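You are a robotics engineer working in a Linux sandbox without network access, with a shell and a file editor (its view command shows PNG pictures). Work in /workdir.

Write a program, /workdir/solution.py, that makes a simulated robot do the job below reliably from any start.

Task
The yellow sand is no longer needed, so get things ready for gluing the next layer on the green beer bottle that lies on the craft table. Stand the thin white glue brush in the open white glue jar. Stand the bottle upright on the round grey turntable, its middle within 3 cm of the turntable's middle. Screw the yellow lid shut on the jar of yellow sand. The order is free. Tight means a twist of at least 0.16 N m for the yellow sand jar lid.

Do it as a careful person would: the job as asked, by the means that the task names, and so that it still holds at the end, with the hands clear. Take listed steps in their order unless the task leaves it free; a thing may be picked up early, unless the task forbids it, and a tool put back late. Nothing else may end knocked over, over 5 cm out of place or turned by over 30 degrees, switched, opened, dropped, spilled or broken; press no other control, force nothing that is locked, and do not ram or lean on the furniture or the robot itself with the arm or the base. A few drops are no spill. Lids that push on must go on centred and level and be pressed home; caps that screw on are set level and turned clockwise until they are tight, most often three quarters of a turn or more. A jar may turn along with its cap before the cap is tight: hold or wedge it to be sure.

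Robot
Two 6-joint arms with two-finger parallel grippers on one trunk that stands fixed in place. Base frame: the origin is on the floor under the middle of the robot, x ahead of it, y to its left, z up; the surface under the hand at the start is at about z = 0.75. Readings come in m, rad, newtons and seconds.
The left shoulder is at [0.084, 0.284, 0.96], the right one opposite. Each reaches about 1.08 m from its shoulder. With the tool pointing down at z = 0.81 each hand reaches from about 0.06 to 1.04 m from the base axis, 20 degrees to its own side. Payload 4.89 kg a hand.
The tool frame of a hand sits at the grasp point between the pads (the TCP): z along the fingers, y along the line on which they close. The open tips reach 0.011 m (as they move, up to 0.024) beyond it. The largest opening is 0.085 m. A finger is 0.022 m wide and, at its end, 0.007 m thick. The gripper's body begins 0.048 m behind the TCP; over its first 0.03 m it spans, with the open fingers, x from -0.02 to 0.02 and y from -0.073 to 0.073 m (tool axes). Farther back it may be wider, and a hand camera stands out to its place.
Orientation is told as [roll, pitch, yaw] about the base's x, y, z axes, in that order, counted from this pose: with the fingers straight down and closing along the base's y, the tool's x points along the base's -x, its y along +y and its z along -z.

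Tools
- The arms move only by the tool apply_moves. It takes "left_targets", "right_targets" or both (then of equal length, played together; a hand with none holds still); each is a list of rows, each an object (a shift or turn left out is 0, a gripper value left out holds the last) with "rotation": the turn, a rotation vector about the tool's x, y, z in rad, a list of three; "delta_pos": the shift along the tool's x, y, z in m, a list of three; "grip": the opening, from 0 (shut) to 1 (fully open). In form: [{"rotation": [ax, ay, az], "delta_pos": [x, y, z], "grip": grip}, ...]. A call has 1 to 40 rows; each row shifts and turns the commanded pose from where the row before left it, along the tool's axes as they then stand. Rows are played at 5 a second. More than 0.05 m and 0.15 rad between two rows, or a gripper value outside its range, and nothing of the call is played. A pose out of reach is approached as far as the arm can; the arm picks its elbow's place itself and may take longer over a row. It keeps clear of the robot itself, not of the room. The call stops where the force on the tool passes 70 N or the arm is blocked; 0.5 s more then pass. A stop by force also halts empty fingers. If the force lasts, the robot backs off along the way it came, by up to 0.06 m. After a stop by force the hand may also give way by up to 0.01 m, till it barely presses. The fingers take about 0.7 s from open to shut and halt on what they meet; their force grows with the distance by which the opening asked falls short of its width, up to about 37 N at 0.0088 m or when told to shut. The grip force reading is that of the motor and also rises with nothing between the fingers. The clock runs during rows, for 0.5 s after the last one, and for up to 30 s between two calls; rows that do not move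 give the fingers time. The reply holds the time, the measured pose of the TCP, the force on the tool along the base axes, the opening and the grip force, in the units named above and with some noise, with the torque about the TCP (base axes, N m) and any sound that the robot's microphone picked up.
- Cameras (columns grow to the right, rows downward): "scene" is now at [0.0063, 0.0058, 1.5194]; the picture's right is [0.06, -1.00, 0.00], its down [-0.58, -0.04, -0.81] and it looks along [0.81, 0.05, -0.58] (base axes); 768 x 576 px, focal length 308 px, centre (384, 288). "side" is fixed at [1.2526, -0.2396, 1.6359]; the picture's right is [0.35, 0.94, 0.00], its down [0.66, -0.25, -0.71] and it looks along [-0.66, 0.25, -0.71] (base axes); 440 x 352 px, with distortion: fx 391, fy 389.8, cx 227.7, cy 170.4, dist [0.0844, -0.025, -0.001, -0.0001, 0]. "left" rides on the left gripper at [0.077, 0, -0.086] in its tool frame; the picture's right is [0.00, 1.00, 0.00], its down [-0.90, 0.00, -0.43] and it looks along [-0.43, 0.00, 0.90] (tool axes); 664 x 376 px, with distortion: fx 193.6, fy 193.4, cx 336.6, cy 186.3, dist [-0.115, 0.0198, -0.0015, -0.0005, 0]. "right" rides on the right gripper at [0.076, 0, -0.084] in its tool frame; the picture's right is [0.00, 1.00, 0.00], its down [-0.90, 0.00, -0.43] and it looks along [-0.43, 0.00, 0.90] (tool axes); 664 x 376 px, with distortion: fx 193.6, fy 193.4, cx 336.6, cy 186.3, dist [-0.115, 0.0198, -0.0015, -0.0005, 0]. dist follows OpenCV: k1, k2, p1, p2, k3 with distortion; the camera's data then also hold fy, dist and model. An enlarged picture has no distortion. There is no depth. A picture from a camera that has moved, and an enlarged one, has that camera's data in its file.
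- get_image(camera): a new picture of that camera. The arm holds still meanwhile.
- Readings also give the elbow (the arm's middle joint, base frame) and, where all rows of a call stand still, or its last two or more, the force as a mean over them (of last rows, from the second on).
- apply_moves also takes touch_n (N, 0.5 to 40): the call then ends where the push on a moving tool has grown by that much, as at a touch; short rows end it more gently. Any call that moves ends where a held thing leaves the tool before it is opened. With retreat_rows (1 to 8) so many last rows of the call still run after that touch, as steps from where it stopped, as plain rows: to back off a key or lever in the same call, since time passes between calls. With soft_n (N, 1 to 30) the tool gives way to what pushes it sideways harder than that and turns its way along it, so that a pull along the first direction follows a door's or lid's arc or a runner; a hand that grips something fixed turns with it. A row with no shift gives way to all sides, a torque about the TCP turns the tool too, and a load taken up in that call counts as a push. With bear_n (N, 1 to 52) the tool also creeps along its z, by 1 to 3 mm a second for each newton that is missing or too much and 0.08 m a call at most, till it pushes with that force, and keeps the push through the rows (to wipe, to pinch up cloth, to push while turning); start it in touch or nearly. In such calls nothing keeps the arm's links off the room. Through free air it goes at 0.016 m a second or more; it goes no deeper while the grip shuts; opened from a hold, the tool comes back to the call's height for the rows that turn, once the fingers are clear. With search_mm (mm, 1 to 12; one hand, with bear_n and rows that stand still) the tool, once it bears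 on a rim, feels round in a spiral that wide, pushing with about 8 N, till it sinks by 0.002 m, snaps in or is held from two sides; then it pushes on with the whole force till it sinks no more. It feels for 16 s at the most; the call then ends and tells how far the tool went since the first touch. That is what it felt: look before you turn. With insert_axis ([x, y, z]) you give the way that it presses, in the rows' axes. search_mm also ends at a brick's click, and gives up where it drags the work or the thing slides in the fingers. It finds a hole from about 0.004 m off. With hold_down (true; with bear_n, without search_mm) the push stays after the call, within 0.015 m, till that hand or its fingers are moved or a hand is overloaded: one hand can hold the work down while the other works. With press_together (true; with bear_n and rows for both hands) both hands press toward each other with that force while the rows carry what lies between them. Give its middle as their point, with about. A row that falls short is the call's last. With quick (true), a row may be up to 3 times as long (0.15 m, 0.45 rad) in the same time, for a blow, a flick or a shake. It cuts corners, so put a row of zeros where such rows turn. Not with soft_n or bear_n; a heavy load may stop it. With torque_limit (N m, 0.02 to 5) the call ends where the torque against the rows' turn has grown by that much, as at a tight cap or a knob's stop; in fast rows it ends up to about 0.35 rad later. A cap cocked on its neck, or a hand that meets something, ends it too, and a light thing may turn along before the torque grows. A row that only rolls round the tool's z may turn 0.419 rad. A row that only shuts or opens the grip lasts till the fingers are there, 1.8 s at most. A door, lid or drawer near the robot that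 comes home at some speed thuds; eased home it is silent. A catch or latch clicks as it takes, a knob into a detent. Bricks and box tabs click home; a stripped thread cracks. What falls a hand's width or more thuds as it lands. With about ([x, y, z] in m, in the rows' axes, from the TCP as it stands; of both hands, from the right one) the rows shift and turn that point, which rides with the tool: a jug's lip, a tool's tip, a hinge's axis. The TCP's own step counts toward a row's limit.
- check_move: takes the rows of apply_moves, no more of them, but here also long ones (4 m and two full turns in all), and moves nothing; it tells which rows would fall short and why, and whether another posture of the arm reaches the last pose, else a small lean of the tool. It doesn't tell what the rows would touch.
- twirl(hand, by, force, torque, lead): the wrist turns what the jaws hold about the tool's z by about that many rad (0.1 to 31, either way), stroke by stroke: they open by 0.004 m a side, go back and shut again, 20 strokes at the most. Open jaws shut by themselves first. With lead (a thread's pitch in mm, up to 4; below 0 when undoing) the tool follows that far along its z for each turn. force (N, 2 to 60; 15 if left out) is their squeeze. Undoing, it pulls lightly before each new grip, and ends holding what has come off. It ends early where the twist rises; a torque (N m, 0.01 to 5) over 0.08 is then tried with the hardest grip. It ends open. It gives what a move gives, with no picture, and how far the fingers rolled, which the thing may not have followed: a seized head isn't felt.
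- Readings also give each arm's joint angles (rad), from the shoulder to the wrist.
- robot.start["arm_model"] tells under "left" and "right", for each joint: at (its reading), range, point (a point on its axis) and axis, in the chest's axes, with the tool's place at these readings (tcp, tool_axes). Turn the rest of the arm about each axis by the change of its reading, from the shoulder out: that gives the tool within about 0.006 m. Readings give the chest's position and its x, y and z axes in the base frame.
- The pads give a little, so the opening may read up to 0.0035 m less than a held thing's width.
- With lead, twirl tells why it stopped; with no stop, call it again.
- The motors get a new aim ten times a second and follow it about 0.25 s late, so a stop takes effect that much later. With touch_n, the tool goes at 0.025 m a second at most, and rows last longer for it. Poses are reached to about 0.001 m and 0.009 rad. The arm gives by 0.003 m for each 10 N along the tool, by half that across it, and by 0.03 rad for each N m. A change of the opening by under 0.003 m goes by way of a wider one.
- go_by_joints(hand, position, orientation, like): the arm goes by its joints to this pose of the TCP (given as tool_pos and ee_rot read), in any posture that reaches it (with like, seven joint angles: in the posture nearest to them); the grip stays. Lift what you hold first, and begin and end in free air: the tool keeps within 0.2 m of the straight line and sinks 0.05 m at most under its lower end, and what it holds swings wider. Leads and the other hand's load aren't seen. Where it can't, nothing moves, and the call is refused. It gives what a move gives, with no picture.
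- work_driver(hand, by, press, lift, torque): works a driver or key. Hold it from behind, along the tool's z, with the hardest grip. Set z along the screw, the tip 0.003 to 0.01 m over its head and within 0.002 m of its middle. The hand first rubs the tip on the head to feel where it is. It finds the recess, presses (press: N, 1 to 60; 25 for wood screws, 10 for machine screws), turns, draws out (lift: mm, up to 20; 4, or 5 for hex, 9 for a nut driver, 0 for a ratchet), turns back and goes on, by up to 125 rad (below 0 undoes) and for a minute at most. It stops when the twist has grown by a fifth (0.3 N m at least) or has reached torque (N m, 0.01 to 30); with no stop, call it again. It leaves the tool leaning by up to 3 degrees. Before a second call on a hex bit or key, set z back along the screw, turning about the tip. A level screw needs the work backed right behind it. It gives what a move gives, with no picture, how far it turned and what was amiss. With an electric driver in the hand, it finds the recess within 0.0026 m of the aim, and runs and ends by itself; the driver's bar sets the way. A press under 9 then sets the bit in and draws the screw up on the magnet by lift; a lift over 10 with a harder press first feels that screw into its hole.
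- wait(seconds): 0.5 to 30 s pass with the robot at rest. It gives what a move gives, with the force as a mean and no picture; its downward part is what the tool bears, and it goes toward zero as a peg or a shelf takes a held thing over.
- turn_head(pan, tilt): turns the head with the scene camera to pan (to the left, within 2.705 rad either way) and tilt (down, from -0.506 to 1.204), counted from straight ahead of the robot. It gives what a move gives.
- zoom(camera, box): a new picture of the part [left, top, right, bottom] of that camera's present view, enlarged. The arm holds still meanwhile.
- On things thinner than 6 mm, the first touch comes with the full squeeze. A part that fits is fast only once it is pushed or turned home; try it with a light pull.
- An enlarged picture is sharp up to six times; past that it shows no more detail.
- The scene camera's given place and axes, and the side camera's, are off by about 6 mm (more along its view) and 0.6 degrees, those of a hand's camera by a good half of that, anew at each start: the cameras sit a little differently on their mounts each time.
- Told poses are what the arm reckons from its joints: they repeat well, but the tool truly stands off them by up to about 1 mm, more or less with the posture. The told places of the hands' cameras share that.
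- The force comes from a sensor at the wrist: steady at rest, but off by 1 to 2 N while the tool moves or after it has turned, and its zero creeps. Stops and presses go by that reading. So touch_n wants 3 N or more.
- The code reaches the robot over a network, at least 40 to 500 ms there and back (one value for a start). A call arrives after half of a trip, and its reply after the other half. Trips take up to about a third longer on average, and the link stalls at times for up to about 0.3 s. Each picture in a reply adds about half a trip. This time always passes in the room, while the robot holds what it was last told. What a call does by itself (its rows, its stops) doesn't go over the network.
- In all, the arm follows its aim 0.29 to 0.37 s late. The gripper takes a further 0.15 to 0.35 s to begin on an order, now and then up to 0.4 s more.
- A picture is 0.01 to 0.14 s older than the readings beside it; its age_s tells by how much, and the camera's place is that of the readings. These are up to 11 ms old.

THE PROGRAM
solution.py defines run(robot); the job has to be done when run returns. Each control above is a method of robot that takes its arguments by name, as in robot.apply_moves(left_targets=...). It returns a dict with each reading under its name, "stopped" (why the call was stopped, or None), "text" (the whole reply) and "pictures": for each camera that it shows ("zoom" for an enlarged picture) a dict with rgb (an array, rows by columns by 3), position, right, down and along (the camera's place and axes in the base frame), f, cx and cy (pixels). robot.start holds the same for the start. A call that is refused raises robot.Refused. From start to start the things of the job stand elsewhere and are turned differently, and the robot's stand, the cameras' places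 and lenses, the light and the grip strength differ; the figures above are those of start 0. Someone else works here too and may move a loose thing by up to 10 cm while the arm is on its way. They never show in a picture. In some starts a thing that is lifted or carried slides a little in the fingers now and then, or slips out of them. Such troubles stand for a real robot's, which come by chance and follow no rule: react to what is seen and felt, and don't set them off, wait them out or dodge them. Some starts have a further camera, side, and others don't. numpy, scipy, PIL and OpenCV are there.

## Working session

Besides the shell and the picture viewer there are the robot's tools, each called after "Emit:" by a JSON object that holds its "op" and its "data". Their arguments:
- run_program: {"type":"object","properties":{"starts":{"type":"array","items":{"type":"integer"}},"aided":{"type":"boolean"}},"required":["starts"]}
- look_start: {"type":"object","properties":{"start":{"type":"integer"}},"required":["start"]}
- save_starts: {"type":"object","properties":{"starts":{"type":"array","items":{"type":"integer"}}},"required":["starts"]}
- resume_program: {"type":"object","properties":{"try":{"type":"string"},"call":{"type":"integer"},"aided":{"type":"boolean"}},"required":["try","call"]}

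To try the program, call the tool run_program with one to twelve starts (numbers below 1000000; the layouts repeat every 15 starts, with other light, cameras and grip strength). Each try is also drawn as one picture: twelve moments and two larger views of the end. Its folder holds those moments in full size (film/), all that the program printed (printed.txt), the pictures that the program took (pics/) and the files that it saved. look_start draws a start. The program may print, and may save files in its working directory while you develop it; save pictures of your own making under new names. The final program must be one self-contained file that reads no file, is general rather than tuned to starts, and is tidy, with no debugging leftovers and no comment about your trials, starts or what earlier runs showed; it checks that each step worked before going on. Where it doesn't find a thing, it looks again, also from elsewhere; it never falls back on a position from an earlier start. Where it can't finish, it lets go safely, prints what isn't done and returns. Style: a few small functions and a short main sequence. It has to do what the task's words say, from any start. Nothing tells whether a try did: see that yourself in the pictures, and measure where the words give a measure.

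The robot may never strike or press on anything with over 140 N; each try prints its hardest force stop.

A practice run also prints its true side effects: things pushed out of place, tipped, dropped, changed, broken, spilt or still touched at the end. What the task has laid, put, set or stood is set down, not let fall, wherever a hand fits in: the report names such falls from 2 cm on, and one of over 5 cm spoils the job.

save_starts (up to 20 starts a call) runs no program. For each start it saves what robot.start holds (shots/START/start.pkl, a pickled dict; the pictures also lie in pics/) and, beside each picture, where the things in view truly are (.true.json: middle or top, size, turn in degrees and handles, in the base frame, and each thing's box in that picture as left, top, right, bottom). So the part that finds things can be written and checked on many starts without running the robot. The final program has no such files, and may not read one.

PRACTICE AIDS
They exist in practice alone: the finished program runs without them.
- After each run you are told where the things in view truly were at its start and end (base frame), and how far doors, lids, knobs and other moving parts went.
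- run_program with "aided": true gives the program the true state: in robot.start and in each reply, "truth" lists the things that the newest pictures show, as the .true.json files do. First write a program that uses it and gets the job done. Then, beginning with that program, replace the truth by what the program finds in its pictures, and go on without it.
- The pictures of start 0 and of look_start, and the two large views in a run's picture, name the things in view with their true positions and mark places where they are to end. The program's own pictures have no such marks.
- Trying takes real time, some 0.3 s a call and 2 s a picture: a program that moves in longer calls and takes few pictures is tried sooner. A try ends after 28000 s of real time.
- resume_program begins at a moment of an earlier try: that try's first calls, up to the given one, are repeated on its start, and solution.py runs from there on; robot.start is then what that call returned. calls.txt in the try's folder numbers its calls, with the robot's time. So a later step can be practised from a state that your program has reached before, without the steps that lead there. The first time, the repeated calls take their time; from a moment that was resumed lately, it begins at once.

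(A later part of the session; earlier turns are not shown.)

Emit:
{"op": "resume_program", "data": {"try": "035_start100", "call": 357, "aided": true}}

```text
start 100: the program ran to its end; ended at 675 s after 15 calls; force stops 0; side effects: bottle is still touched; picture: runs/040_start100/film.png
truly, at the start (base frame, m): glue brush middle [0.643, 0.381, 0.754], turned -110.0 degrees; glue jar middle [0.528, 0.353, 0.797], turned 90.0 degrees; beer bottle middle [0.564, 0.19, 0.787], turned -148.0 degrees; banding wheel top [0.585, -0.355, 0.812], turned 90.0 degrees; yellow sand jar middle [0.815, 0.1, 0.789], turned -138.0 degrees; white paint tube cap middle [0.525, 0.458, 0.846], turned 108.0 degrees; paint bottle cap middle [0.489, 0.456, 0.862], turned 110.0 degrees; small spray bottle trigger middle [0.54, -0.23, 0.93], turned to -0.0 degrees (shut 0.0, open 20.0); paint bottle cap middle [0.5, 0.437, 0.85], turned 60.0 degrees; pink paint tube cap middle [0.515, 0.422, 0.845], turned 37.0 degrees; purple paint tube cap middle [0.465, 0.436, 0.845], turned -67.0 degrees; white paint tube middle [0.52, 0.457, 0.801], turned 108.0 degrees; pink paint tube middle [0.512, 0.426, 0.8], turned 37.0 degrees; paint bottle middle [0.489, 0.456, 0.81], turned 110.0 degrees; blue sand jar lid middle [0.5, -0.045, 0.826], turned 78.0 degrees; paint bottle middle [0.5, 0.437, 0.804], turned 60.0 degrees
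truly, at the end (base frame, m): glue brush middle [0.643, 0.381, 0.754], turned -110.0 degrees; glue jar middle [0.528, 0.353, 0.797], turned 90.0 degrees; beer bottle middle [0.565, 0.19, 1.067], turned -148.0 degrees; banding wheel top [0.585, -0.355, 0.812], turned 90.0 degrees; yellow sand jar middle [0.817, 0.104, 0.789], turned -139.0 degrees; glue jar lid middle [0.529, 0.269, 0.756], turned 90.0 degrees; pink paint tube cap middle [0.515, 0.422, 0.845], turned 37.0 degrees; blue sand jar lid middle [0.5, -0.045, 0.826], turned 78.0 degrees; paint bottle cap middle [0.5, 0.437, 0.85], turned 60.0 degrees; paint bottle cap middle [0.489, 0.456, 0.862], turned 110.0 degrees; purple paint tube cap middle [0.465, 0.436, 0.845], turned -67.0 degrees; white paint tube cap middle [0.525, 0.458, 0.846], turned 108.0 degrees; pink paint tube middle [0.512, 0.426, 0.8], turned 37.0 degrees; blue sand jar middle [0.5, -0.045, 0.789], turned 78.0 degrees; paint bottle middle [0.5, 0.437, 0.804], turned 60.0 degrees; purple paint tube middle [0.471, 0.439, 0.801], turned -67.0 degrees
truly, parts that move: small spray bottle trigger turns from 0 (shut) to 20 (open) degrees: -0 at the start, -0 to -0 on the way, -0 at the end; tubes drawer slides from 0 (shut) to 95 (open) mm: 0 at the start, 0 to 0 on the way, 0 at the end; spares drawer slides from 0 (shut) to 95 (open) mm: 0 at the start, 0 to 0 on the way, 0 at the end; corks drawer slides from 0 (shut) to 95 (open) mm: 0 at the start, 0 to 0 on the way, 0 at the end; sticks drawer slides from 0 (shut) to 95 (open) mm: 0 at the start, 0 to 0 on the way, 0 at the end; dial turns from 0 (shut) to 355 (open) degrees: 0 at the start, 0 to 0 on the way, 0 at the end; banding wheel plate turns from 0 (shut) to 360 (open) degrees: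 -0 at the start, -0 to -0 on the way, -0 at the end
655.3 None z 0.831 w 0.0748 gf 39.8 F [0.0, 0.0, -4.1] T [0.09, 0.08, -0.01] (array([-8.7, -0.2,  0.9]), 90)
657.5 None z 0.831 w 0.0748 gf 39.9 F [-0.1, -0.1, -4.7] T [0.11, 0.03, 0.0] (array([-8.8, -0.2,  1.2]), 90)
659.8 None z 0.831 w 0.0748 gf 39.8 F [-0.1, 0.4, -4.7] T [0.05, 0.03, -0.03] (array([-8.8, -0.2,  1.2]), 90)
662.0 None z 0.831 w 0.0748 gf 39.5 F [0.2, 0.3, -4.6] T [0.06, 0.09, -0.04] (array([-8.8, -0.2,  1.2]), 90)
663.1 None z 0.851 w 0.0748 gf 39.6 F [-0.1, -0.2, -4.4] T [0.1, 0.05, 0.02] (array([-8.7, -0.4,  1.2]), 90)
664.2 None z 0.871 w 0.0748 gf 39.9 F [-0.4, 0.0, -4.2] T [0.1, 0.02, 0.0] (array([-9.2, -0.1,  0.7]), 90)
665.2 None z 0.891 w 0.0748 gf 39.7 F [0.3, 0.4, -4.5] T [0.04, 0.09, -0.05] (array([-8.4, -0.2,  0.9]), 90)
666.5 None z 0.912 w 0.0748 gf 39.5 F [0.0, 0.6, -4.5] T [0.02, 0.06, -0.04] (array([-8.4, -0.6,  0.8]), 90)
667.5 None z 0.932 w 0.0748 gf 39.4 F [0.2, 0.1, -4.5] T [0.08, 0.08, -0.02] (array([-8.4,  0.1,  0.3]), 90)
668.6 None z 0.951 w 0.0748 gf 39.8 F [0.1, -0.2, -4.8] T [0.11, 0.05, 0.0] (array([-8.7,  0.3,  0.3]), 90)
669.7 None z 0.971 w 0.0748 gf 40.2 F [-0.3, 0.6, -4.3] T [0.02, 0.03, -0.06] (array([-8.8,  0.1,  1.1]), 90)
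670.8 None z 0.992 w 0.0748 gf 40.1 F [0.0, 0.1, -4.6] T [0.07, 0.03, -0.02] (array([-8.7, -0.5,  0.7]), 90)
671.8 None z 1.011 w 0.0748 gf 39.6 F [0.2, -0.1, -4.5] T [0.09, 0.07, -0.01] (array([-9. , -0. ,  0.7]), 90)
672.9 None z 1.031 w 0.0748 gf 40.2 F [-0.2, 0.2, -4.2] T [0.07, 0.05, -0.02] (array([-9.1, -0.5,  0.7]), 90)
674.0 None z 1.052 w 0.0748 gf 39.4 F [0.1, 0.0, -4.7] T [0.07, 0.07, -0.01] (array([-9.1, -0. ,  0. ]), 90)
675.0 None z 1.071 w 0.0748 gf 39.1 F [-0.1, 0.3, -4.9] T [0.04, 0.01, -0.02] (array([-8.5,  0.2,  0.8]), 90)
```

```bash
cd /workdir; ls dev | head -100; cat dev/build.sh; wc -l dev/p_*.py
```

```text
base.py
both.sh
build.sh
bx.sh
c1.py
c2.py
c3.py
f_mc.py
f_mc2.py
fake.py
grid.py
kin_check.py
l1.py
l2.py
l3.py
l4.py
l5.py
l6.py
l7.py
l8.py
l9.py
lg.sh
m1.py
m10.py
m11.py
m12.py
m2.py
m3.py
m4.py
m5.py
m6.py
m7.py
m8.py
m9.py
maps
mk_pert.py
mkmaps.py
mont.py
old_p_find.py
old_p_motion.py
old_p_plan.py
old_p_steps.py
p_find.py
p_motion.py
p_plan.py
p_steps.py
p_view.py
p_world.py
s1.py
s10.py
s11.py
s12.py
s13.py
s14.py
s15.py
s16.py
s17.py
s18.py
s19.py
s2.py
s20.py
s21.py
s22.py
s23.py
s24.py
s25.py
s26.py
s27.py
s28.py
s29.py
s3.py
s30.py
s31.py
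s32.py
s4.py
s5.py
s6.py
s7.py
s8.py
s9.py
s_common.py
show.py
t1.py
t2.py
t_common.py
t_dev.py
t_known.py
t_lid.py
t_lid2.py
t_lid3.py
t_lid4.py
t_pert.py
t_pert2.py
t_pert2g.py
t_phys.py
t_reach.py
t_spy.py
t_survey.py
t_world.py
t_x1.py
#!/bin/bash
cd /workdir/dev
P="p_motion.py p_view.py p_find.py p_plan.py p_world.py p_steps.py"
if [ "$1" = final ]; then cat $P | grep -v '^ *LOG(' > ../solution.py; else cat $P t_known.py t_spy.py t_dev.py ${2:-} > ../solution.py; fi
python -c "import ast;ast.parse(open('/workdir/solution.py').read())"; wc -l ../solution.py
  132 dev/p_find.py
  311 dev/p_motion.py
   91 dev/p_plan.py
  294 dev/p_steps.py
  107 dev/p_view.py
  101 dev/p_world.py
 1036 total
```

```bash
cd /workdir; cat dev/p_motion.py dev/p_view.py
```

```text
"""Craft table: screw the sand jar shut, stand the bottle on the turntable, stand the brush in the glue jar."""
from collections import Counter, namedtuple
from contextlib import suppress
from functools import cached_property, partial
from itertools import product

import cv2
import numpy as np
from scipy import ndimage
from scipy.spatial.transform import Rotation

UP = np.array([0.0, 0.0, 1.0])
TABLE = 0.75
AREA = np.array([[0.3, -0.9], [1.3, 0.9]])
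CELL = 0.01
CELLS = [np.arange(low, high, CELL) for low, high in AREA.T]
SIDES = {"left": 1, "right": -1}
UPPER_ARM, FOREARM, WRIST_SIDE, WRIST_OUT, HAND = 0.425, 0.392, 0.134, 0.1, 0.242
FULL_OPENING = 0.085
NO_BALLS = np.zeros((0, 4))
ALL_ROUND = np.radians(np.arange(0, 360, 6))

# Each thing is round about its own z axis: cylinders (from, to, radius), counted from its foot.
SHAPES = {
    "bottle": [(0, 0.175, 0.038), (0.175, 0.21, 0.028), (0.21, 0.278, 0.019)],
    "turntable": [(0, 0.062, 0.09)],
    "sand jar": [(0, 0.084, 0.024)],
    "lid": [(0, 0.011, 0.024)],
    "glue jar": [(0, 0.093, 0.034)],
    "brush": [(0, 0.183, 0.004)],
}


class Trouble(Exception):
    """A step did not work out."""


# ---------------------------------------------------------------- geometry

def unit(v):
    return v / np.linalg.norm(v, axis=-1, keepdims=True)


def dot(a, b):
    return (a * b).sum(-1)


def level(angle):
    """The horizontal direction with this heading."""
    return np.stack([np.cos(angle), np.sin(angle), np.zeros_like(angle)], -1)


def frame(origin, x, z):
    """Poses from their origins and their x and z axes."""
    origin, x, z = np.broadcast_arrays(origin, x, z)
    poses = np.zeros(origin.shape[:-1] + (4, 4))
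    poses[..., :3, :] = np.stack([x, np.cross(z, x), z, origin], -1)
    poses[..., 3, 3] = 1
    return poses


def motion(shift=(0, 0, 0), turn=(0, 0, 0)):
    """Poses from shifts and rotation vectors."""
    axes = Rotation.from_rotvec(turn).as_matrix()
    return frame(shift, axes[..., 0], axes[..., 2])


def spun(pose, angles):
    """A pose turned about its own z axis."""
    return pose @ frame(0, level(angles), UP)


def carry(poses, points):
    """Points given in the frames of poses, in the outer frame."""
    return points @ np.swapaxes(poses[..., :3, :3], -1, -2) + poses[..., None, :3, 3]


def turn_between(a, b):
    return Rotation.from_matrix(a[:3, :3].T @ b[:3, :3]).as_rotvec()


def straight(a, b, step=0.02, turn_step=0.08):
    """Poses on the straight way from pose a to pose b."""
    turn, shift = turn_between(a, b), b[:3, 3] - a[:3, 3]
    count = int(max(np.linalg.norm(shift) / step, np.linalg.norm(turn) / turn_step)) + 1
    share = np.arange(1, count + 1)[:, None] / count
    return motion(shift * share) @ a @ motion(turn=turn * share)


def tip_reach(opening):
    """How far the fingertips stand beyond the TCP."""
    return 0.024 - 0.013 * (opening / FULL_OPENING) ** 2.6


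# ---------------------------------------------------------------- the arm's shape and reach

def arm_plane(side, places, ways):
    """For TCP places and finger directions: the arm's base, its plane's axes and its middle wrist axis."""
    base = np.array([0.06, 0.42 * SIDES[side], 0.96])
    x, y, _ = np.moveaxis(places - HAND * ways - base, -1, 0)
    out = level(np.arctan2(y, x) + SIDES[side] * np.arcsin(np.minimum(WRIST_SIDE / np.hypot(x, y), 1)))
    across = np.cross(UP, out)
    return base, out, across, unit(np.cross(ways, across))


def rolled(side, places, ways, rolls):
    """Tool poses from TCP places, finger directions and angles of the last joint."""
    return spun(frame(places, -arm_plane(side, places, ways)[3], ways), rolls)


def roll_of(side, poses):
    axis = arm_plane(side, poses[..., :3, 3], poses[..., :3, 2])[3]
    return np.arctan2(dot(axis, poses[..., :3, 1]), -dot(axis, poses[..., :3, 0]))


def arm_balls(side, poses):
    """Centres and radii of balls that cover the arm's links, and how far the poses lie inside its reach."""
    places, ways = poses[..., :3, 3], poses[..., :3, 2]
    base, out, across, axis = arm_plane(side, places, ways)
    inward = -SIDES[side] * across
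    wrist = places - HAND * ways - WRIST_OUT * axis
    end = wrist - WRIST_SIDE * inward
    span = np.linalg.norm(end - base, axis=-1)
    bend = np.arccos(np.clip((span**2 + UPPER_ARM**2 - FOREARM**2) / (2 * span * UPPER_ARM), -1, 1))
    rise = (np.arcsin((end[..., 2] - base[2]) / span) + bend)[..., None]
    elbow = base + UPPER_ARM * (np.cos(rise) * out + np.sin(rise) * UP)
    kink = np.arctan2(axis[..., 2], dot(axis, out)) - np.arctan2((end - elbow)[..., 2], dot(end - elbow, out))
    slack = np.min([3 * (span - 0.175), 8 * (UPPER_ARM + FOREARM - 0.005 - span), dot(end - base, out) - 0.11, wrist[..., 0] - 0.225,
                    0.5 * (3.13 - kink), 0.89 - abs(dot(ways, across)), dot(ways, out) + 0.62, 0.5 * (3 - abs(roll_of(side, poses)))], 0)
    links = [(elbow + 0.15 * inward, elbow - 0.02 * inward, 0.065, 4), (elbow, end, 0.045, 9),
             (end - 0.03 * inward, wrist, 0.045, 5), (wrist - 0.03 * axis, wrist + WRIST_OUT * axis, 0.045, 4)]
    centres = np.concatenate([np.linspace(a, b, count, axis=-2) for a, b, _, count in links], -2)
    return centres, np.concatenate([[radius] * count for _, _, radius, count in links]), slack


def hand_balls(opening):
    """Balls (x, y, z, radius in the tool frame) that cover the hand's body, and balls that cover its fingers."""
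    half, tip = opening / 2, tip_reach(opening)
    body = [(0, 0, -0.075, 0.027), (0.083, 0, -0.098, 0.024), (-0.043, 0, -0.11, 0.024)]
    body += [(0, 0, -z, 0.043) for z in np.arange(0.115, 0.28, 0.04)]
    knuckles = (half + 0.012, tip - 0.05), (0.035 + half / 2, -0.06), (0.05, -0.085)
    body += [(0, sign * y, z, 0.017) for sign in (-1, 1) for y, z in knuckles]
    fingers = [(x, sign * (half + 0.004), tip - z, 0.006) for x, sign, z in product((-0.006, 0.006), (-1, 1), (0.005, 0.02, 0.035))]
    return np.array(body), np.array(fingers)


def free_space(heights):
    """A grid of distances from what stands on the area's cells, up to these heights."""
    return ndimage.distance_transform_edt(TABLE + np.arange(0, 0.5, CELL) >= heights[..., None]) * CELL - CELL / 2


class Room:
    """The free space over the table: a grid of distances from the clutter, and cylinders (foot, axis, length, radius)."""

    def __init__(self, free, cylinders=()):
        self.free, self.cylinders = free, list(cylinders)

    def plus(self, cylinders):
        return Room(self.free, self.cylinders + cylinders)

    def gap(self, points):
        """Distances from points to the nearest thing, the table top aside."""
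        cells = (points - [*AREA[0], TABLE]) / CELL
        gap = ndimage.map_coordinates(self.free, np.moveaxis(cells, -1, 0), order=1, mode="nearest")
        for foot, axis, length, radius in self.cylinders:
            along = (points - foot) @ axis
            aside = np.sqrt(abs(dot(points - foot, points - foot) - along**2))
            gap = np.minimum(gap, np.hypot(np.maximum(aside - radius, 0), along - along.clip(0, length)))
        return gap

    def clearance(self, side, paths, opening, load=NO_BALLS):
        """The least distance of arm, hand and load from things, or from the limits of the reach, along each path."""
        centres, radii, slack = arm_balls(side, paths)
        least = np.minimum((self.gap(centres) - radii).min(-1), slack)
        body, fingers = hand_balls(opening)
        for balls, keep_off_table in ((body, True), (np.vstack([fingers, load]), False)):
            centres = carry(paths, balls[:, :3])
            gaps = self.gap(centres) - balls[:, 3]
            if keep_off_table:
                gaps = np.minimum(gaps, 2 * (centres[..., 2] - balls[:, 3] - TABLE))
            least = np.minimum(least, gaps.min(-1))
        return least.min(-1)


def sweep(side, a, b):
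    """Poses from a to b that turn the last joint the way its range allows."""
    roll_a, roll_b = roll_of(side, a), roll_of(side, b)
    bend = np.arccos(np.clip(a[:3, 2] @ b[:3, 2], -1, 1))
    count = int(max(np.linalg.norm(b[:3, 3] - a[:3, 3]) / 0.02, (abs(roll_b - roll_a) + bend) / 0.07)) + 1
    share = np.arange(1, count + 1) / count
    between = a + (b - a) * share[:, None, None]
    return rolled(side, between[:, :3, 3], unit(between[:, :3, 2]), roll_a + (roll_b - roll_a) * share)


def raised(side, pose, height, pull):
    """The pose lifted to a height and drawn toward the shoulder by a share of that lift."""
    lift = height - pose[2, 3]
    return motion(lift * (UP - pull * arm_plane(side, pose[:3, 3], pose[:3, 2])[1])) @ pose


def best_route(room, side, a, b, opening, load=NO_BALLS):
    """The lowest roomy way from pose a up, over and down to pose b, as (clearance, poses)."""
    routes = []
    for lift, pull in product((0.0, 0.04, 0.08, 0.13, 0.19, 0.26), (0.0, 0.5, 1.2)):
        over_a, over_b = (raised(side, pose, max(a[2, 3], b[2, 3]) + lift, pull) for pose in (a, b))
        legs = straight(a, over_a), sweep(side, over_a, over_b), straight(over_b, b)
        gaps = [room.clearance(side, leg, opening, load) for leg in legs]
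        merit = min(*gaps, 0.04) + 0.5 * min(gaps[1], 0.06) - 0.02 * lift - 0.001 * pull
        routes.append((merit, min(gaps), np.concatenate(legs)))
    return max(routes, key=lambda route: route[0])[1:]


# ---------------------------------------------------------------- moving a hand

class Arm:
    """One arm: its commanded pose, its readings and the mount error of its camera."""

    def __init__(self, robot, side):
        self.robot, self.side = robot, side
        self.reply = robot.start
        self.aim = self.measured()
        self.rest = rolled(side, np.array([0.52, 0.66 * SIDES[side], 1.2]), -UP, 0)
        self.mount = np.eye(4)

    def read(self, name):
        return np.array(self.reply[f"{self.side}_{name}"])

    @property
    def opening(self):
        return float(self.read("width"))

    @property
    def parked(self):
        return abs(self.rest - self.aim).max() < 0.02

    def measured(self):
        turn = Rotation.from_euler("xyz", self.read("ee_rot")).as_matrix()
        return frame(self.read("tool_pos"), -turn[:, 0], -turn[:, 2])

    def play(self, rows, **options):
        """Play rows; tells why they were cut short, or None."""
        self.reply = self.robot.apply_moves(**{f"{self.side}_targets": rows}, **options)
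        return self.reply["stopped"] or next((key for key in self.reply if "out of reach" in key), None)

    def follow(self, poses, **options):
        """Go through poses; tells why the hand stopped on the way, or None."""
        poses = np.concatenate([straight(a, b, 0.048, 0.145) for a, b in zip([self.aim, *poses], poses)])
        for first in range(0, len(poses), 40):
            rows = []
            for pose in poses[first:first + 40]:
                shift = self.aim[:3, :3].T @ (pose[:3, 3] - self.aim[:3, 3])
                rows.append({"rotation": turn_between(self.aim, pose).tolist(), "delta_pos": shift.tolist()})
                self.aim = pose
            stop = self.play(rows, **options)
            if stop:
                self.aim = self.measured()
                return stop
            self.aim = frame(self.read("tool_pos"), self.aim[:3, 0], self.aim[:3, 2])
        return None

    def run(self, poses, **options):
        stop = self.follow(poses, **options)
        if stop:
            raise Trouble(f"the {self.side} hand was stopped ({stop})")

    def go(self, pose, step=0.015, **options):
        self.run(straight(self.aim, pose, step), **options)

    def feel(self, pose, force=4.0, step=0.002):
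        """Go slowly toward a pose; True if something was touched on the way."""
        return bool(self.follow(straight(self.aim, pose, step), touch_n=force))

    def grip(self, opening):
        """Set the opening; gives the width at which the fingers came to rest."""
        self.play([{"grip": opening / FULL_OPENING}])
        return self.opening

    def twirl(self, **options):
        """Turn what the fingers hold; tells why that ended early."""
        self.reply = self.robot.twirl(hand=self.side, **options)
        self.aim = self.measured()
        return self.reply["stopped"] or ""

    def travel(self, room, pose, load=NO_BALLS):
        """Go to a pose by a way that keeps clear of the things on the table."""
        least, poses = best_route(room, self.side, self.aim, pose, self.opening, load)
        if least < min(0, room.clearance(self.side, self.aim[None], self.opening, load)) - 0.005:
            raise Trouble(f"no clear way for the {self.side} hand")
        self.run(poses if len(load) else np.concatenate([poses[1:-1:2], poses[-1:]]))

    def park(self, room):
        if not self.parked:
            self.travel(room, self.rest)

    def look(self, close=False):
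        if close:
            return View(self.robot.zoom(camera=self.side, box=[167, 80, 507, 272])["pictures"]["zoom"], self.mount)
        return View(self.robot.get_image(camera=self.side)["pictures"][self.side], self.mount)

    def look_round(self, course):
        """Views from a round flight over this arm's half of the table, on course 0, 1 or 2."""
        self.grip(FULL_OPENING)
        self.mount, views = np.eye(4), []
        for angle in (np.arange(12) + 0.5 + course / 3) * np.pi / 6:
            place = [0.69 - 0.025 * course - 0.14 * np.sin(angle), SIDES[self.side] * (0.3 + 0.22 * np.cos(angle)), 1.16]
            self.run(straight(self.aim, motion(place, (0, np.pi, 0)), 0.04, 0.12))
            views.append(self.look())
        self.mount = mount_error(views, self.measured())
        for view in views:
            view.pose = view.pose @ self.mount
        return views


# ---------------------------------------------------------------- pictures

def ramp(values, low, high):
    return np.clip((values - low) / (high - low), 0, 1)


def grid_of(reach, cell):
    """The x and y of the cells that lie within a reach (or one for x and one for y) of the origin."""
    return np.meshgrid(*(np.arange(-half, half + 1) * cell for half in np.rint(np.ones(2) * reach / cell)))


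class View:
    """A picture without distortion, with its camera's lens and pose (x to the right, y down, z ahead)."""

    def __init__(self, picture, mount=np.eye(4)):
        f, centre = picture["f"], (picture["cx"] - 0.5, picture["cy"] - 0.5)
        self.lens = np.array([[f, 0, centre[0]], [0, picture.get("fy", f), centre[1]], [0, 0, 1]])
        self.rgb = cv2.undistort(picture["rgb"], self.lens, np.array(picture.get("dist", [0.0] * 5))).astype(np.float32)
        self.pose = frame(picture["position"], unit(picture["right"]), unit(picture["along"])) @ mount

    @cached_property
    def tints(self):
        """How far each pixel is of the colours that tell things from the wooden table, from 0 to 1."""
        red, green, blue = np.moveaxis(np.log(self.rgb + 8), -1, 0)
        warm, sunny = red - green, green - blue
        light = self.rgb[..., 0] / np.percentile(self.rgb[..., 0], 80)
        wood = min(np.median(np.append(sunny[(light > 0.85) & (sunny > 0.25)], 0.5)), 0.5)
        yellow = ramp(sunny / wood, 1.2, 1.84) * ramp(warm, -0.15, -0.05) * ramp(warm, 0.55, 0.4)
        pale = ramp(abs(warm) + abs(sunny), 0.75, 0.25) * ramp(light, 0.25, 0.4)
        return {"yellow": yellow, "bright yellow": yellow * ramp(light, 0.6, 0.8), "pale": pale, "white": pale * ramp(light, 0.55, 0.8),
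                "green": ramp(sunny - 2 * warm, 0.35, 0.8) * ramp(sunny, 0.1, 0.35), "dark": ramp(light, 1.2, 0)}

    def project(self, points):
        rays = carry(self.lens @ np.linalg.inv(self.pose)[:3], points)
        return rays[..., :2] / rays[..., 2:]

    def flat(self, image, plane, reach, cell):
        """An image of this view, drawn on a grid in a pose's x-y plane; NaN where it isn't seen."""
        x, y = grid_of(reach, cell)
        cells = [[cell, 0, x.min()], [0, cell, y.min()], [0, 0, 0], [0, 0, 1]]
        return cv2.warpPerspective(image, self.lens @ (np.linalg.inv(self.pose) @ plane @ cells)[:3], x.shape[::-1],
                                   flags=cv2.INTER_LINEAR | cv2.WARP_INVERSE_MAP, borderValue=(np.nan,) * 4)


def settle(view, image, pose, edges, freedoms):
    """Move a pose by its freedoms (rows of shift and turn) till its edges best part bright from dark in an image of the view."""
    steps = np.array(list(product(range(-4, 5), repeat=len(freedoms))))
    for share in (1, 0.5, 0.25, 0.1, 0.04):
        points, ways = edges(carry(np.linalg.inv(pose), view.pose[:3, 3])[0])
        poses = pose @ motion(*np.hsplit(share * steps @ freedoms, 2))
        pixels = (view.project(carry(poses, points + sign * max(0.003 * share, 0.0008) * ways)) for sign in (-1, 1))
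        inner, outer = (ndimage.map_coordinates(image, part.T[::-1], order=1, cval=np.nan) for part in pixels)
        contrast = np.nan_to_num(inner - outer).mean(0) - 0.002 * share * abs(steps).sum(1)
        pose = poses[np.argmax(contrast)]
    return contrast.max(), pose


def cylinder_edges(low, high, radius, eye):
    """Points on a cylinder's outline as an eye sees it, and the ways outward."""
    heading, half = np.arctan2(eye[1], eye[0]), np.arccos(min(radius / np.hypot(*eye[:2]), 1))
    ring, near = level(heading + ALL_ROUND), np.cos(ALL_ROUND) > np.cos(half)
    parts = [(z, way, sign) for z, sign in ((low, -1), (high, 1)) for way in ring[near != (sign * (eye[2] - z) > 0)]]
    parts += [(z, level(heading + side * half), 0) for z in np.arange(low, high, radius / 10) for side in (-1, 1)]
    return np.array([(radius * way + z * UP, unit(way + sign * UP)) for z, way, sign in parts]).swapaxes(0, 1)


def finger_edges(_eye):
    """Points (tool frame) on the outline of the open fingers as the hand's camera sees it, and the ways outward."""
    half, tip = FULL_OPENING / 2, tip_reach(FULL_OPENING)
    edges = [((-0.007, half, tip), (0.007, half, tip), (0, 0, 1)),
             ((0.01, half + 0.002, tip - 0.001), (0.01, half + 0.005, tip - 0.001), (0, 0, 1)),
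             ((-0.011, half, -0.022), (-0.011, half, 0.006), (-1, 0, 0)),
             ((0.011, half + 0.007, 0.002), (0.011, half + 0.007, 0.007), (0, 1, 0))]
    points = np.concatenate([np.linspace(a, b, 8) * (1, sign, 1) for a, b, _ in edges for sign in (-1, 1)])
    return points, np.repeat([np.multiply(way, (1, sign, 1)) for *_, way in edges for sign in (-1, 1)], 8, 0)


def mount_error(views, tool):
    """A hand camera's shift on its mount, from where the dark fingers show in views of which the last is at this tool pose."""
    darkness = -np.max([view.rgb.max(-1) for view in views], 0)
    seen = settle(views[-1], darkness, tool, finger_edges, 0.003 * np.eye(6)[:3])[1]
    return motion((tool - seen)[:3, 3] @ views[-1].pose[:3, :3])


def stereo(a, b, reach=0.56, cell=0.0025):
    """Points on the edges that two views from the same height show."""
    eye, step = a.pose[:3, 3], b.pose[:3, 3] - a.pose[:3, 3]
    plane = frame([eye[0] + 0.05, eye[1], TABLE], unit(step * [1, 1, 0]), UP)
    logs = [view.flat(np.log(view.rgb + 40), plane, reach, cell) for view in (a, b)]
    images = [np.nan_to_num(120 * (log - 3.6)).astype(np.uint8) for log in logs]
    matcher = cv2.StereoSGBM_create(-48, 128, 5, P1=200, P2=1200, disp12MaxDiff=1, preFilterCap=31, uniquenessRatio=15,
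                                    speckleWindowSize=20, speckleRange=1)
    shifts = matcher.compute(*(np.pad(image, ((0, 0), (80, 48), (0, 0))) for image in images))[:, 80:-48] / 16 * cell
    edges = abs(cv2.Sobel(cv2.GaussianBlur(logs[0], (0, 0), 0.8), -1, 1, 0, scale=1 / 8)).max(-1) > 0.018
    x, y, shifts = (values[edges & (shifts > 0)] for values in (*grid_of(reach, cell), shifts))
    points = carry(plane, np.stack([x, y, 0 * x], -1))
    return points + (eye - points) * (shifts / (shifts + np.linalg.norm(step)))[:, None]


def height_map(pairs):
    """The height of what stands on each cell of the area, where at least three pairs of views agree on it."""
    levels = TABLE + np.arange(0, 0.36, CELL)
    bins = [np.append(axis, axis[-1] + CELL) - CELL / 2 for axis in (*CELLS, levels)]
    votes = sum(ndimage.maximum_filter1d(np.histogramdd(stereo(*pair), bins)[0] >= 2, 3).astype(int) for pair in pairs)
    return ((votes >= 3) * levels).max(-1)
```

```bash
cd /workdir; cat dev/p_find.py dev/p_plan.py
```

```text
# ---------------------------------------------------------------- finding things

def disc(radius, hole=0):
    return lambda x, y: (hole <= np.hypot(x, y)) & (np.hypot(x, y) < radius)


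def bars(*parts):
    """The outline of cylinders (from, to, radius) that lie along x."""
    return lambda x, y: np.any([(low < x) & (x < high) & (abs(y) < radius) for low, high, radius in parts], 0)


def lying(name):
    """A lying thing's pose, in a frame on the table under its middle."""
    return frame([-SHAPES[name][-1][1] / 2, 0, SHAPES[name][0][2]], UP, np.array([1, 0, 0]))


BOTTLE = bars((-0.13, 0.04, 0.032), (0.04, 0.07, 0.022), (0.07, 0.135, 0.013))
Seen = namedtuple("Seen", "state pose")
# How a thing looks in one of its states: its half size, the least fit that tells it from afar and from close by,
# marks (a tint that fills an outline at some height) and its pose in the marks' frame.
Look = namedtuple("Look", "thing size far near marks pose", defaults=[np.eye(4)])
LOOKS = {
    "turntable": Look("turntable", 0.09, 0.35, 0.15, [("pale", 0.062, disc(0.09))]),
    "glue jar": Look("glue jar", 0.034, 0.2, 0.13, [
        ("pale", 0.093, disc(0.028)), ("white", 0.093, disc(0.028, 0.022)), ("pale", 0.072, disc(0.034)), ("pale", 0.005, disc(0.034))]),
    "open jar": Look("sand jar", 0.024, 0.07, 0.25, [("pale", 0.078, disc(0.0215, 0.0185)), ("yellow", 0.022, disc(0.02))]),
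    "capped jar": Look("sand jar", 0.024, 0.18, 0.4, [("bright yellow", 0.078, disc(0.024))]),
    "lid": Look("lid", 0.024, 0.24, 0.4, [("bright yellow", 0.006, disc(0.024))]),
    "lying bottle": Look("bottle", 0.14, 0.32, 0.22, [("green", 0.037, BOTTLE)], lying("bottle")),
    "standing bottle": Look("bottle", 0.034, 0.15, 0, [("green", z, disc(0.032)) for z in (0.14, 0.08, 0.2)], motion(0.062 * UP)),
    "lying brush": Look("brush", 0.095, 0.18, 0.3, [
        ("white", 0.004, bars((-0.05, 0.0865, 0.0035))), ("dark", 0.004, bars((-0.073, -0.05, 0.0035)))], lying("brush")),
}
HELD_BOTTLE = Look("bottle", 0.14, 0.18, 0, [("green", 0, BOTTLE)])
HOLLOW = Look("lid", 0.024, 0, 0.04, [("dark", 0.011, disc(0.021, 0.015))])
HANDLE = Look("brush", 0.03, 0.32, 0, [("white", 0, bars((-0.03, 0.03, 0.0025)))])

# The tint and cylinder by whose outline a thing is measured, and the ways in which it may be off (shift and turn).
OUTLINES = {"lid": ("yellow", (0, 0.0085, 0.0237)), "bottle": ("green", (0.008, 0.17, 0.0327))}
ADRIFT = 0.002 * np.eye(6)[:3]
ROLLING = np.array([(0, 0.003, 0, 0, 0, 0), (0, 0, 0.006, 0, 0, 0), (0, 0.001, 0, 0.012, 0, 0)])


def edge_filter(outline, size, cell, heading):
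    """Weights that compare what lies just inside an outline with what lies just outside."""
    width = max(1.5 * cell, 0.0015)
    x, y = grid_of(size + 3 * width, cell / 3)
    inside = outline(x * np.cos(heading) + y * np.sin(heading), y * np.cos(heading) - x * np.sin(heading))
    inside = cv2.blur(inside.astype(np.float32), (3, 3))[len(x) // 2 % 3::3, len(x) // 2 % 3::3]
    weights = inside - cv2.GaussianBlur(inside, (0, 0), width / cell)
    return weights / weights.clip(0).sum()


def match(views, look, plane, reach, cell, headings):
    """How well, from 0 to 1, and in which frame the views best show a look's marks on a part of a plane."""
    border = round((look.size + 0.005) / cell) + 5
    x, y = grid_of(reach + border * cell, cell)
    points = carry(plane, np.stack([x, y, 0 * x], -1))
    nearness = np.array([np.linalg.norm(points - view.pose[:3, 3], axis=-1) ** -3 for view in views], np.float32)
    layers = []
    for tint, height, _ in look.marks:
        flats = nearness * [view.flat(view.tints[tint], plane @ motion(height * UP), reach + border * cell, cell) for view in views]
        layers.append(np.nansum(flats, 0) / np.maximum((np.isfinite(flats) * nearness).sum(0), nearness.sum(0) / 5))
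    inner, matches = np.s_[border:-border, border:-border], []
    for heading in headings:
        fits = [cv2.filter2D(layer, -1, edge_filter(mark[2], look.size, cell, heading)) for layer, mark in zip(layers, look.marks)]
        fit = np.prod(np.clip(fits, 0, 1), 0)[inner] ** (1 / len(fits))
        best = np.argmax(fit)
        matches.append((fit.flat[best], plane @ frame([x[inner].flat[best], y[inner].flat[best], 0], level(heading), UP)))
    return max(matches, key=lambda found: found[0])


def find(views, look, plane, reach, coarse, fine):
    """How well and at which pose the views show a look: all its marks on a coarse grid, then the first on a fine one."""
    lies = look.pose[2, 2] == 0
    fit, plane = match(views, look, plane, reach, coarse, ALL_ROUND if lies else [0.0])
    headings = np.radians(np.arange(-4, 4.1, 0.5)) if lies else [0.0]
    return fit, match(views, look._replace(marks=look.marks[:1]), plane, 2 * coarse, fine, headings)[1] @ look.pose


def find_things(views):
    """The state and pose of each thing that views of the whole table show."""
    table, reach = motion([*AREA.mean(0), TABLE]), np.array([0.4, 0.75])
    found = {state: find(views, look, table, reach, 0.004, 0.0015) for state, look in LOOKS.items()}
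    return {LOOKS[state].thing: Seen(state, pose)
            for state, (fit, pose) in sorted(found.items(), key=lambda item: item[1][0]) if fit > LOOKS[state].far}


def find_near(view, seen):
    """The pose at which one view shows a thing near where it was seen before."""
    look = LOOKS[seen.state]
    fit, pose = find([view], look, seen.pose @ np.linalg.inv(look.pose), 0.12, 0.002, 0.0004)
    if fit < look.near:
        raise Trouble(f"the {look.thing} is no longer where it was")
    return pose


def measure(view, name, guesses, freedoms):
    """The pose near one of some guesses at which a thing's outline best fits a view."""
    tint, cylinder = OUTLINES[name]
    fits = [settle(view, view.tints[tint], guess, partial(cylinder_edges, *cylinder), freedoms) for guess in guesses]
    fit, pose = max(fits, key=lambda found: found[0])
    if fit < 0.2:
        raise Trouble(f"the {name} does not show where it should")
    return pose


def hollow_shows(view, lid):
    """Whether a close view shows the shaded wall of a lid that is upside down."""
    return match([view], HOLLOW, lid, 0.004, 0.0005, [0.0])[0] > HOLLOW.near


def match_upright(view, look, middle, reach, cell, step):
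    """How well and in which frame a view shows a look that stands about upright at a point."""
    plane = frame(middle, UP, unit((view.pose[:3, 3] - middle) * [1, 1, 0]))
    return match([view], look, plane, np.array(reach), cell, np.radians(np.arange(-24, 25, step)))


def bottle_lean(view, tool):
    """By what angle a bottle that is held about upright leans about the fingers' closing line; 0 if the view doesn't tell."""
    fit, found = match_upright(view, HELD_BOTTLE, tool[:3, 3], (0.06, 0.04), 0.002, 1)
    normal = unit(np.cross(found[:3, 0], found[:3, 3] - view.pose[:3, 3]))
    sideways = normal @ np.cross(tool[:3, 1], UP)
    return np.arctan(-normal[2] / sideways) if fit > HELD_BOTTLE.far and abs(sideways) > 0.3 else 0


def handle_shows(views, jar):
    """Whether the clearest views show the brush's handle rising from a jar."""
    fits = [match_upright(view, HANDLE, jar[:3, 3] + 0.14 * UP, (0.004, 0.036), 0.0015, 3)[0] for view in views]
    return np.mean(sorted(fits)[-5:]) > HANDLE.far


# ---------------------------------------------------------------- planning a grasp

def hold(slope, flip, point, edge, width):
    """A tool pose in a thing's frame. The fingers slope toward its foot, flip 1 puts the camera on the foot's side,
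    and one end (edge 1 or -1) or the middle (0) of the fingertips' end edge lies at a point (x, z) of the thing."""
    way, upward = np.array([-np.cos(slope), 0, -np.sin(slope)]), np.array([-np.sin(slope), 0, np.cos(slope)])
    return frame([point[0], 0, point[1]] - 0.011 * edge * upward - tip_reach(width) * way, -flip * upward, way)


STEEP = (1.37, 1.22, 1.07, 0.92, 0.77)
HOLDS = {
    "bottle": [hold(slope, flip, (-0.013, 0.118), 0, 0.076) for flip in (1, -1) for slope in (0.3, 0.15, 0.45)],
    "lid": [hold(slope, -1, (0.003, 0.0015), -1, 0.047) for slope in STEEP],
    "sand jar": [hold(slope, -1, (0.003, 0.054), -1, 0.047) for slope in STEEP],
    "brush": [hold(slope, 1, (-0.003, z), 1, 0.007) for z in (0.13, 0.16, 0.11) for slope in (0.7, 0.5, 0.3)],
}
STEADYING = hold(0.12, 1, (-0.012, 0.028), 0, 0.047)
EDGEWISE = hold(0, 1, (-0.009, 0.0055), 0, 0.047)
SCREWING = hold(np.pi / 2, 1, (0, 0.0745), 0, 0.047)
OPENINGS = {"bottle": FULL_OPENING, "lid": 0.062, "sand jar": 0.065, "brush": 0.03}
WIDTHS = {"bottle": 0.076, "lid": 0.047, "sand jar": 0.047, "brush": 0.0065}
DROPS = {"bottle": 0.05, "lid": 0.04, "sand jar": 0.04, "brush": 0.12}
SIGHTS = {"lid": (0.06, 0), "brush": (0.02, 0.5)}


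def way_out(poses, distance=0.08):
    """The paths on which open fingers leave a thing: upward, or a shorter way backward where they lie flat."""
    closing = poses[..., :3, 1]
    ways = np.where(poses[..., 2:3, 2] < -0.66, unit(UP - closing * closing[..., 2:]), -0.65 * poses[..., :3, 2])
    return motion(ways[..., None, :] * np.linspace(0, distance, 5)[:, None]) @ poses[..., None, :, :]


def load_of(name, grasp):
    """Balls in the tool frame that cover a thing which is held in this way."""
    balls = np.array([(0, 0, z, radius) for low, high, radius in SHAPES[name]
                      for z in np.arange(low + min(radius, (high - low) / 2), high, 0.02)])
    return np.c_[carry(np.linalg.inv(grasp), balls[:, :3]), balls[:, 3]]


def roomiest(gaps, poses):
    """The pose that, like its neighbours, has the most room, as (clearance, pose)."""
    best = np.argmax(np.minimum(gaps, 0.04) + 0.2 * ndimage.gaussian_filter1d(gaps.clip(-0.05, 0.08), 2, mode="nearest"))
    return gaps[best], poses[best]


def sightings(room, side, name, grasp, ends):
    """For tool poses that set a thing down: raised poses from which the hand's camera sees that place, and their clearances."""
    back, pitch = SIGHTS[name]
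    shifts = np.outer(DROPS[name] + np.arange(0, 0.11, 0.02), UP) - back * unit(ends[..., None, :3, 2] * [1, 1, 0])
    poses = motion(shifts) @ ends[..., None, :, :] @ motion(turn=(0, pitch, 0))
    return poses, room.clearance(side, poses[..., None, :, :], WIDTHS[name], load_of(name, grasp))


def best_hold(room, side, name, pose, grasp, bringing=False):
    """The roomiest tool pose with which a hold takes a thing from a pose or brings it there, as (clearance, tool pose)."""
    upright = abs(pose[2, 2]) > 0.7
    spins = ALL_ROUND if upright else np.linspace(-0.4, 0.4, 9) if name == "bottle" else np.zeros(1)
    poses = spun(pose, spins) @ grasp
    gaps = room.clearance(side, way_out(poses), OPENINGS[name]) - 0.01 * abs(spins) * (not upright)
    if bringing:
        way_down = motion(np.outer(np.linspace(0, DROPS[name], 5), UP)) @ poses[:, None]
        gaps = np.minimum(gaps, room.clearance(side, way_down, WIDTHS[name]))
    if bringing and upright and name in SIGHTS:
        gaps = np.minimum(gaps, sightings(room, side, name, grasp, poses)[1].max(-1))
    return roomiest(gaps, poses)


def plan_transfer(room, goal_room, name, pose, goal):
    """The arm, hold and tool pose with which a thing is best taken for its goal."""
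    plans = []
    for side, (rank, grasp) in product(SIDES, enumerate(HOLDS[name])):
        gap_a, start = best_hold(room, side, name, pose, grasp)
        gap_b, end = best_hold(goal_room, side, name, goal, grasp, bringing=True)
        merit = min(gap_a, gap_b, 0.03) + 0.1 * (min(gap_a, 0.05) + min(gap_b, 0.05)) - 0.0025 * rank
        plans.append((merit, min(gap_a, gap_b), side, grasp, start, end))
    for _, gap, side, grasp, start, end in sorted(plans, key=lambda plan: -plan[0]):
        lifted, over = motion(0.04 * UP) @ start, motion(DROPS[name] * UP) @ end
        if gap > 0 and best_route(goal_room, side, lifted, over, OPENINGS[name], load_of(name, grasp))[0] > 0:
            return side, grasp, start
    raise Trouble(f"no arm can take the {name} to its place")


def arm_cylinders(side, poses, opening):
    """Cylinders that cover an arm's wrist and hand at some poses."""
    centres, radii, _ = arm_balls(side, poses)
    hand = np.vstack(hand_balls(opening))
    centres = np.concatenate([centres[:, -12:], carry(poses, hand[:, :3])], 1).reshape(-1, 3)
    radii = np.tile(np.concatenate([radii[-12:], hand[:, 3]]), len(poses))
    return [(centre - 0.7 * radius * UP, UP, 1.4 * radius, radius) for centre, radius in zip(centres, radii)]
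```

```bash
cd /workdir; cat dev/p_world.py
```

```text
# ---------------------------------------------------------------- what is known of the table

Held = namedtuple("Held", "name arm grasp home")
# What each thing is to be put on or in, and how high over that one's foot.
GOALS = {"bottle": ("turntable", 0.062), "lid": ("sand jar", 0.073), "brush": ("glue jar", 0.006), "sand jar": ("sand jar", 0)}


def apart(name, a, b):
    """How far the ends of a thing move from one pose to another."""
    return np.linalg.norm(carry(a - b, np.outer([0, SHAPES[name][-1][1]], UP)), axis=1).max()


class World:
    """The arms, the things of the job as last seen, what is held, and the free space between all other things."""

    def __init__(self, robot):
        self.robot, self.arms = robot, {side: Arm(robot, side) for side in SIDES}
        self.things, self.first_seen, self.views, self.head = {}, {}, [], None
        self.free = free_space(np.full([len(axis) for axis in CELLS], TABLE + 0.25))
        self.held, self.misses = None, 0

    def state(self, name):
        return self.things[name].state if name in self.things else None

    def pose(self, name):
        if name not in self.things:
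            raise Trouble(f"the {name} is not to be seen")
        return self.things[name].pose

    def goal(self, name):
        base, height = GOALS[name]
        return motion(self.pose(base)[:3, 3] + height * UP)

    def move(self, name, pose):
        """Note a thing's new pose; gives how far that is from the old one."""
        distance = apart(name, pose, self.pose(name))
        self.things[name] = self.things[name]._replace(pose=pose)
        return distance

    def room(self, *ignored):
        return Room(self.free, [(pose[:3, 3] + low * pose[:3, 2], pose[:3, 2], high - low, radius)
                                for name, (_, pose) in self.things.items() if name not in ignored for low, high, radius in SHAPES[name]])

    def goal_room(self, name):
        return self.room(name, GOALS[name][0])

    def other(self, arm):
        return next(other for other in self.arms.values() if other is not arm)

    def use(self, side):
        """An arm, with the other one out of its way."""
        arm = self.arms[side]
        self.other(arm).park(self.room().plus(arm_cylinders(side, arm.aim[None], arm.opening)))
        return arm

    def head_view(self):
        self.robot.turn_head(pan=0, tilt=0.8)
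        return View(self.robot.get_image(camera="scene")["pictures"]["scene"])

    def survey(self):
        """Look the whole table over, from other places after each miss, and leave the hands clear of it."""
        rounds = [self.use(side).look_round(self.misses % 3) for side in SIDES]
        self.use("left")
        self.views, self.head = sum(rounds, []), self.head_view()
        self.things = find_things(self.views)
        self.first_seen = self.things | self.first_seen
        heights = height_map([pair for views in rounds for pair in zip(views, views[1:] + views[:1])])
        tops = np.dstack([*np.meshgrid(*CELLS, indexing="ij"), heights])
        known = Room(np.ones((1, 1, 1)), self.room().cylinders)
        explained = np.min([known.gap(tops - depth * UP) for depth in (0.01, 0.035, 0.06)], 0) < 0.016
        self.free = free_space(np.where(explained | (heights < TABLE + 0.025), 0, heights))

    def inspect(self, view, name):
        """Find a thing again in a hand's close view; gives how far it has moved."""
        pose = find_near(view, self.things[name])
        if name == "bottle":
            pose = measure(view, name, (pose, self.pose(name)), ROLLING if self.state(name) == "lying bottle" else ADRIFT[:2])
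        return self.move(name, pose)

    def track(self, view, name):
        """Follow a thing as it moves in the head's view, unless it is hidden there; gives how far it has moved."""
        try:
            shift = (find_near(view, self.things[name]) - find_near(self.head, self.things[name]))[:3, 3]
        except Trouble:
            return 0
        self.head = view
        return self.move(name, motion(shift) @ self.pose(name))

    def inspect_lid(self, view):
        """Measure how the held lid sits in the fingers now."""
        name, arm, grasp, _ = self.held
        pose = measure(view, name, [arm.measured() @ np.linalg.inv(grasp)], ADRIFT)
        self.held = self.held._replace(grasp=np.linalg.inv(pose) @ arm.measured())

    def inspect_lean(self, view):
        """Allow for most of the turn that the held bottle seems to have made between the pads; gives that angle."""
        lean = 0.6 * bottle_lean(view, self.held.arm.aim)
        self.held = self.held._replace(grasp=self.held.grasp @ motion(turn=(0, -lean, 0)))
        return abs(lean)
```

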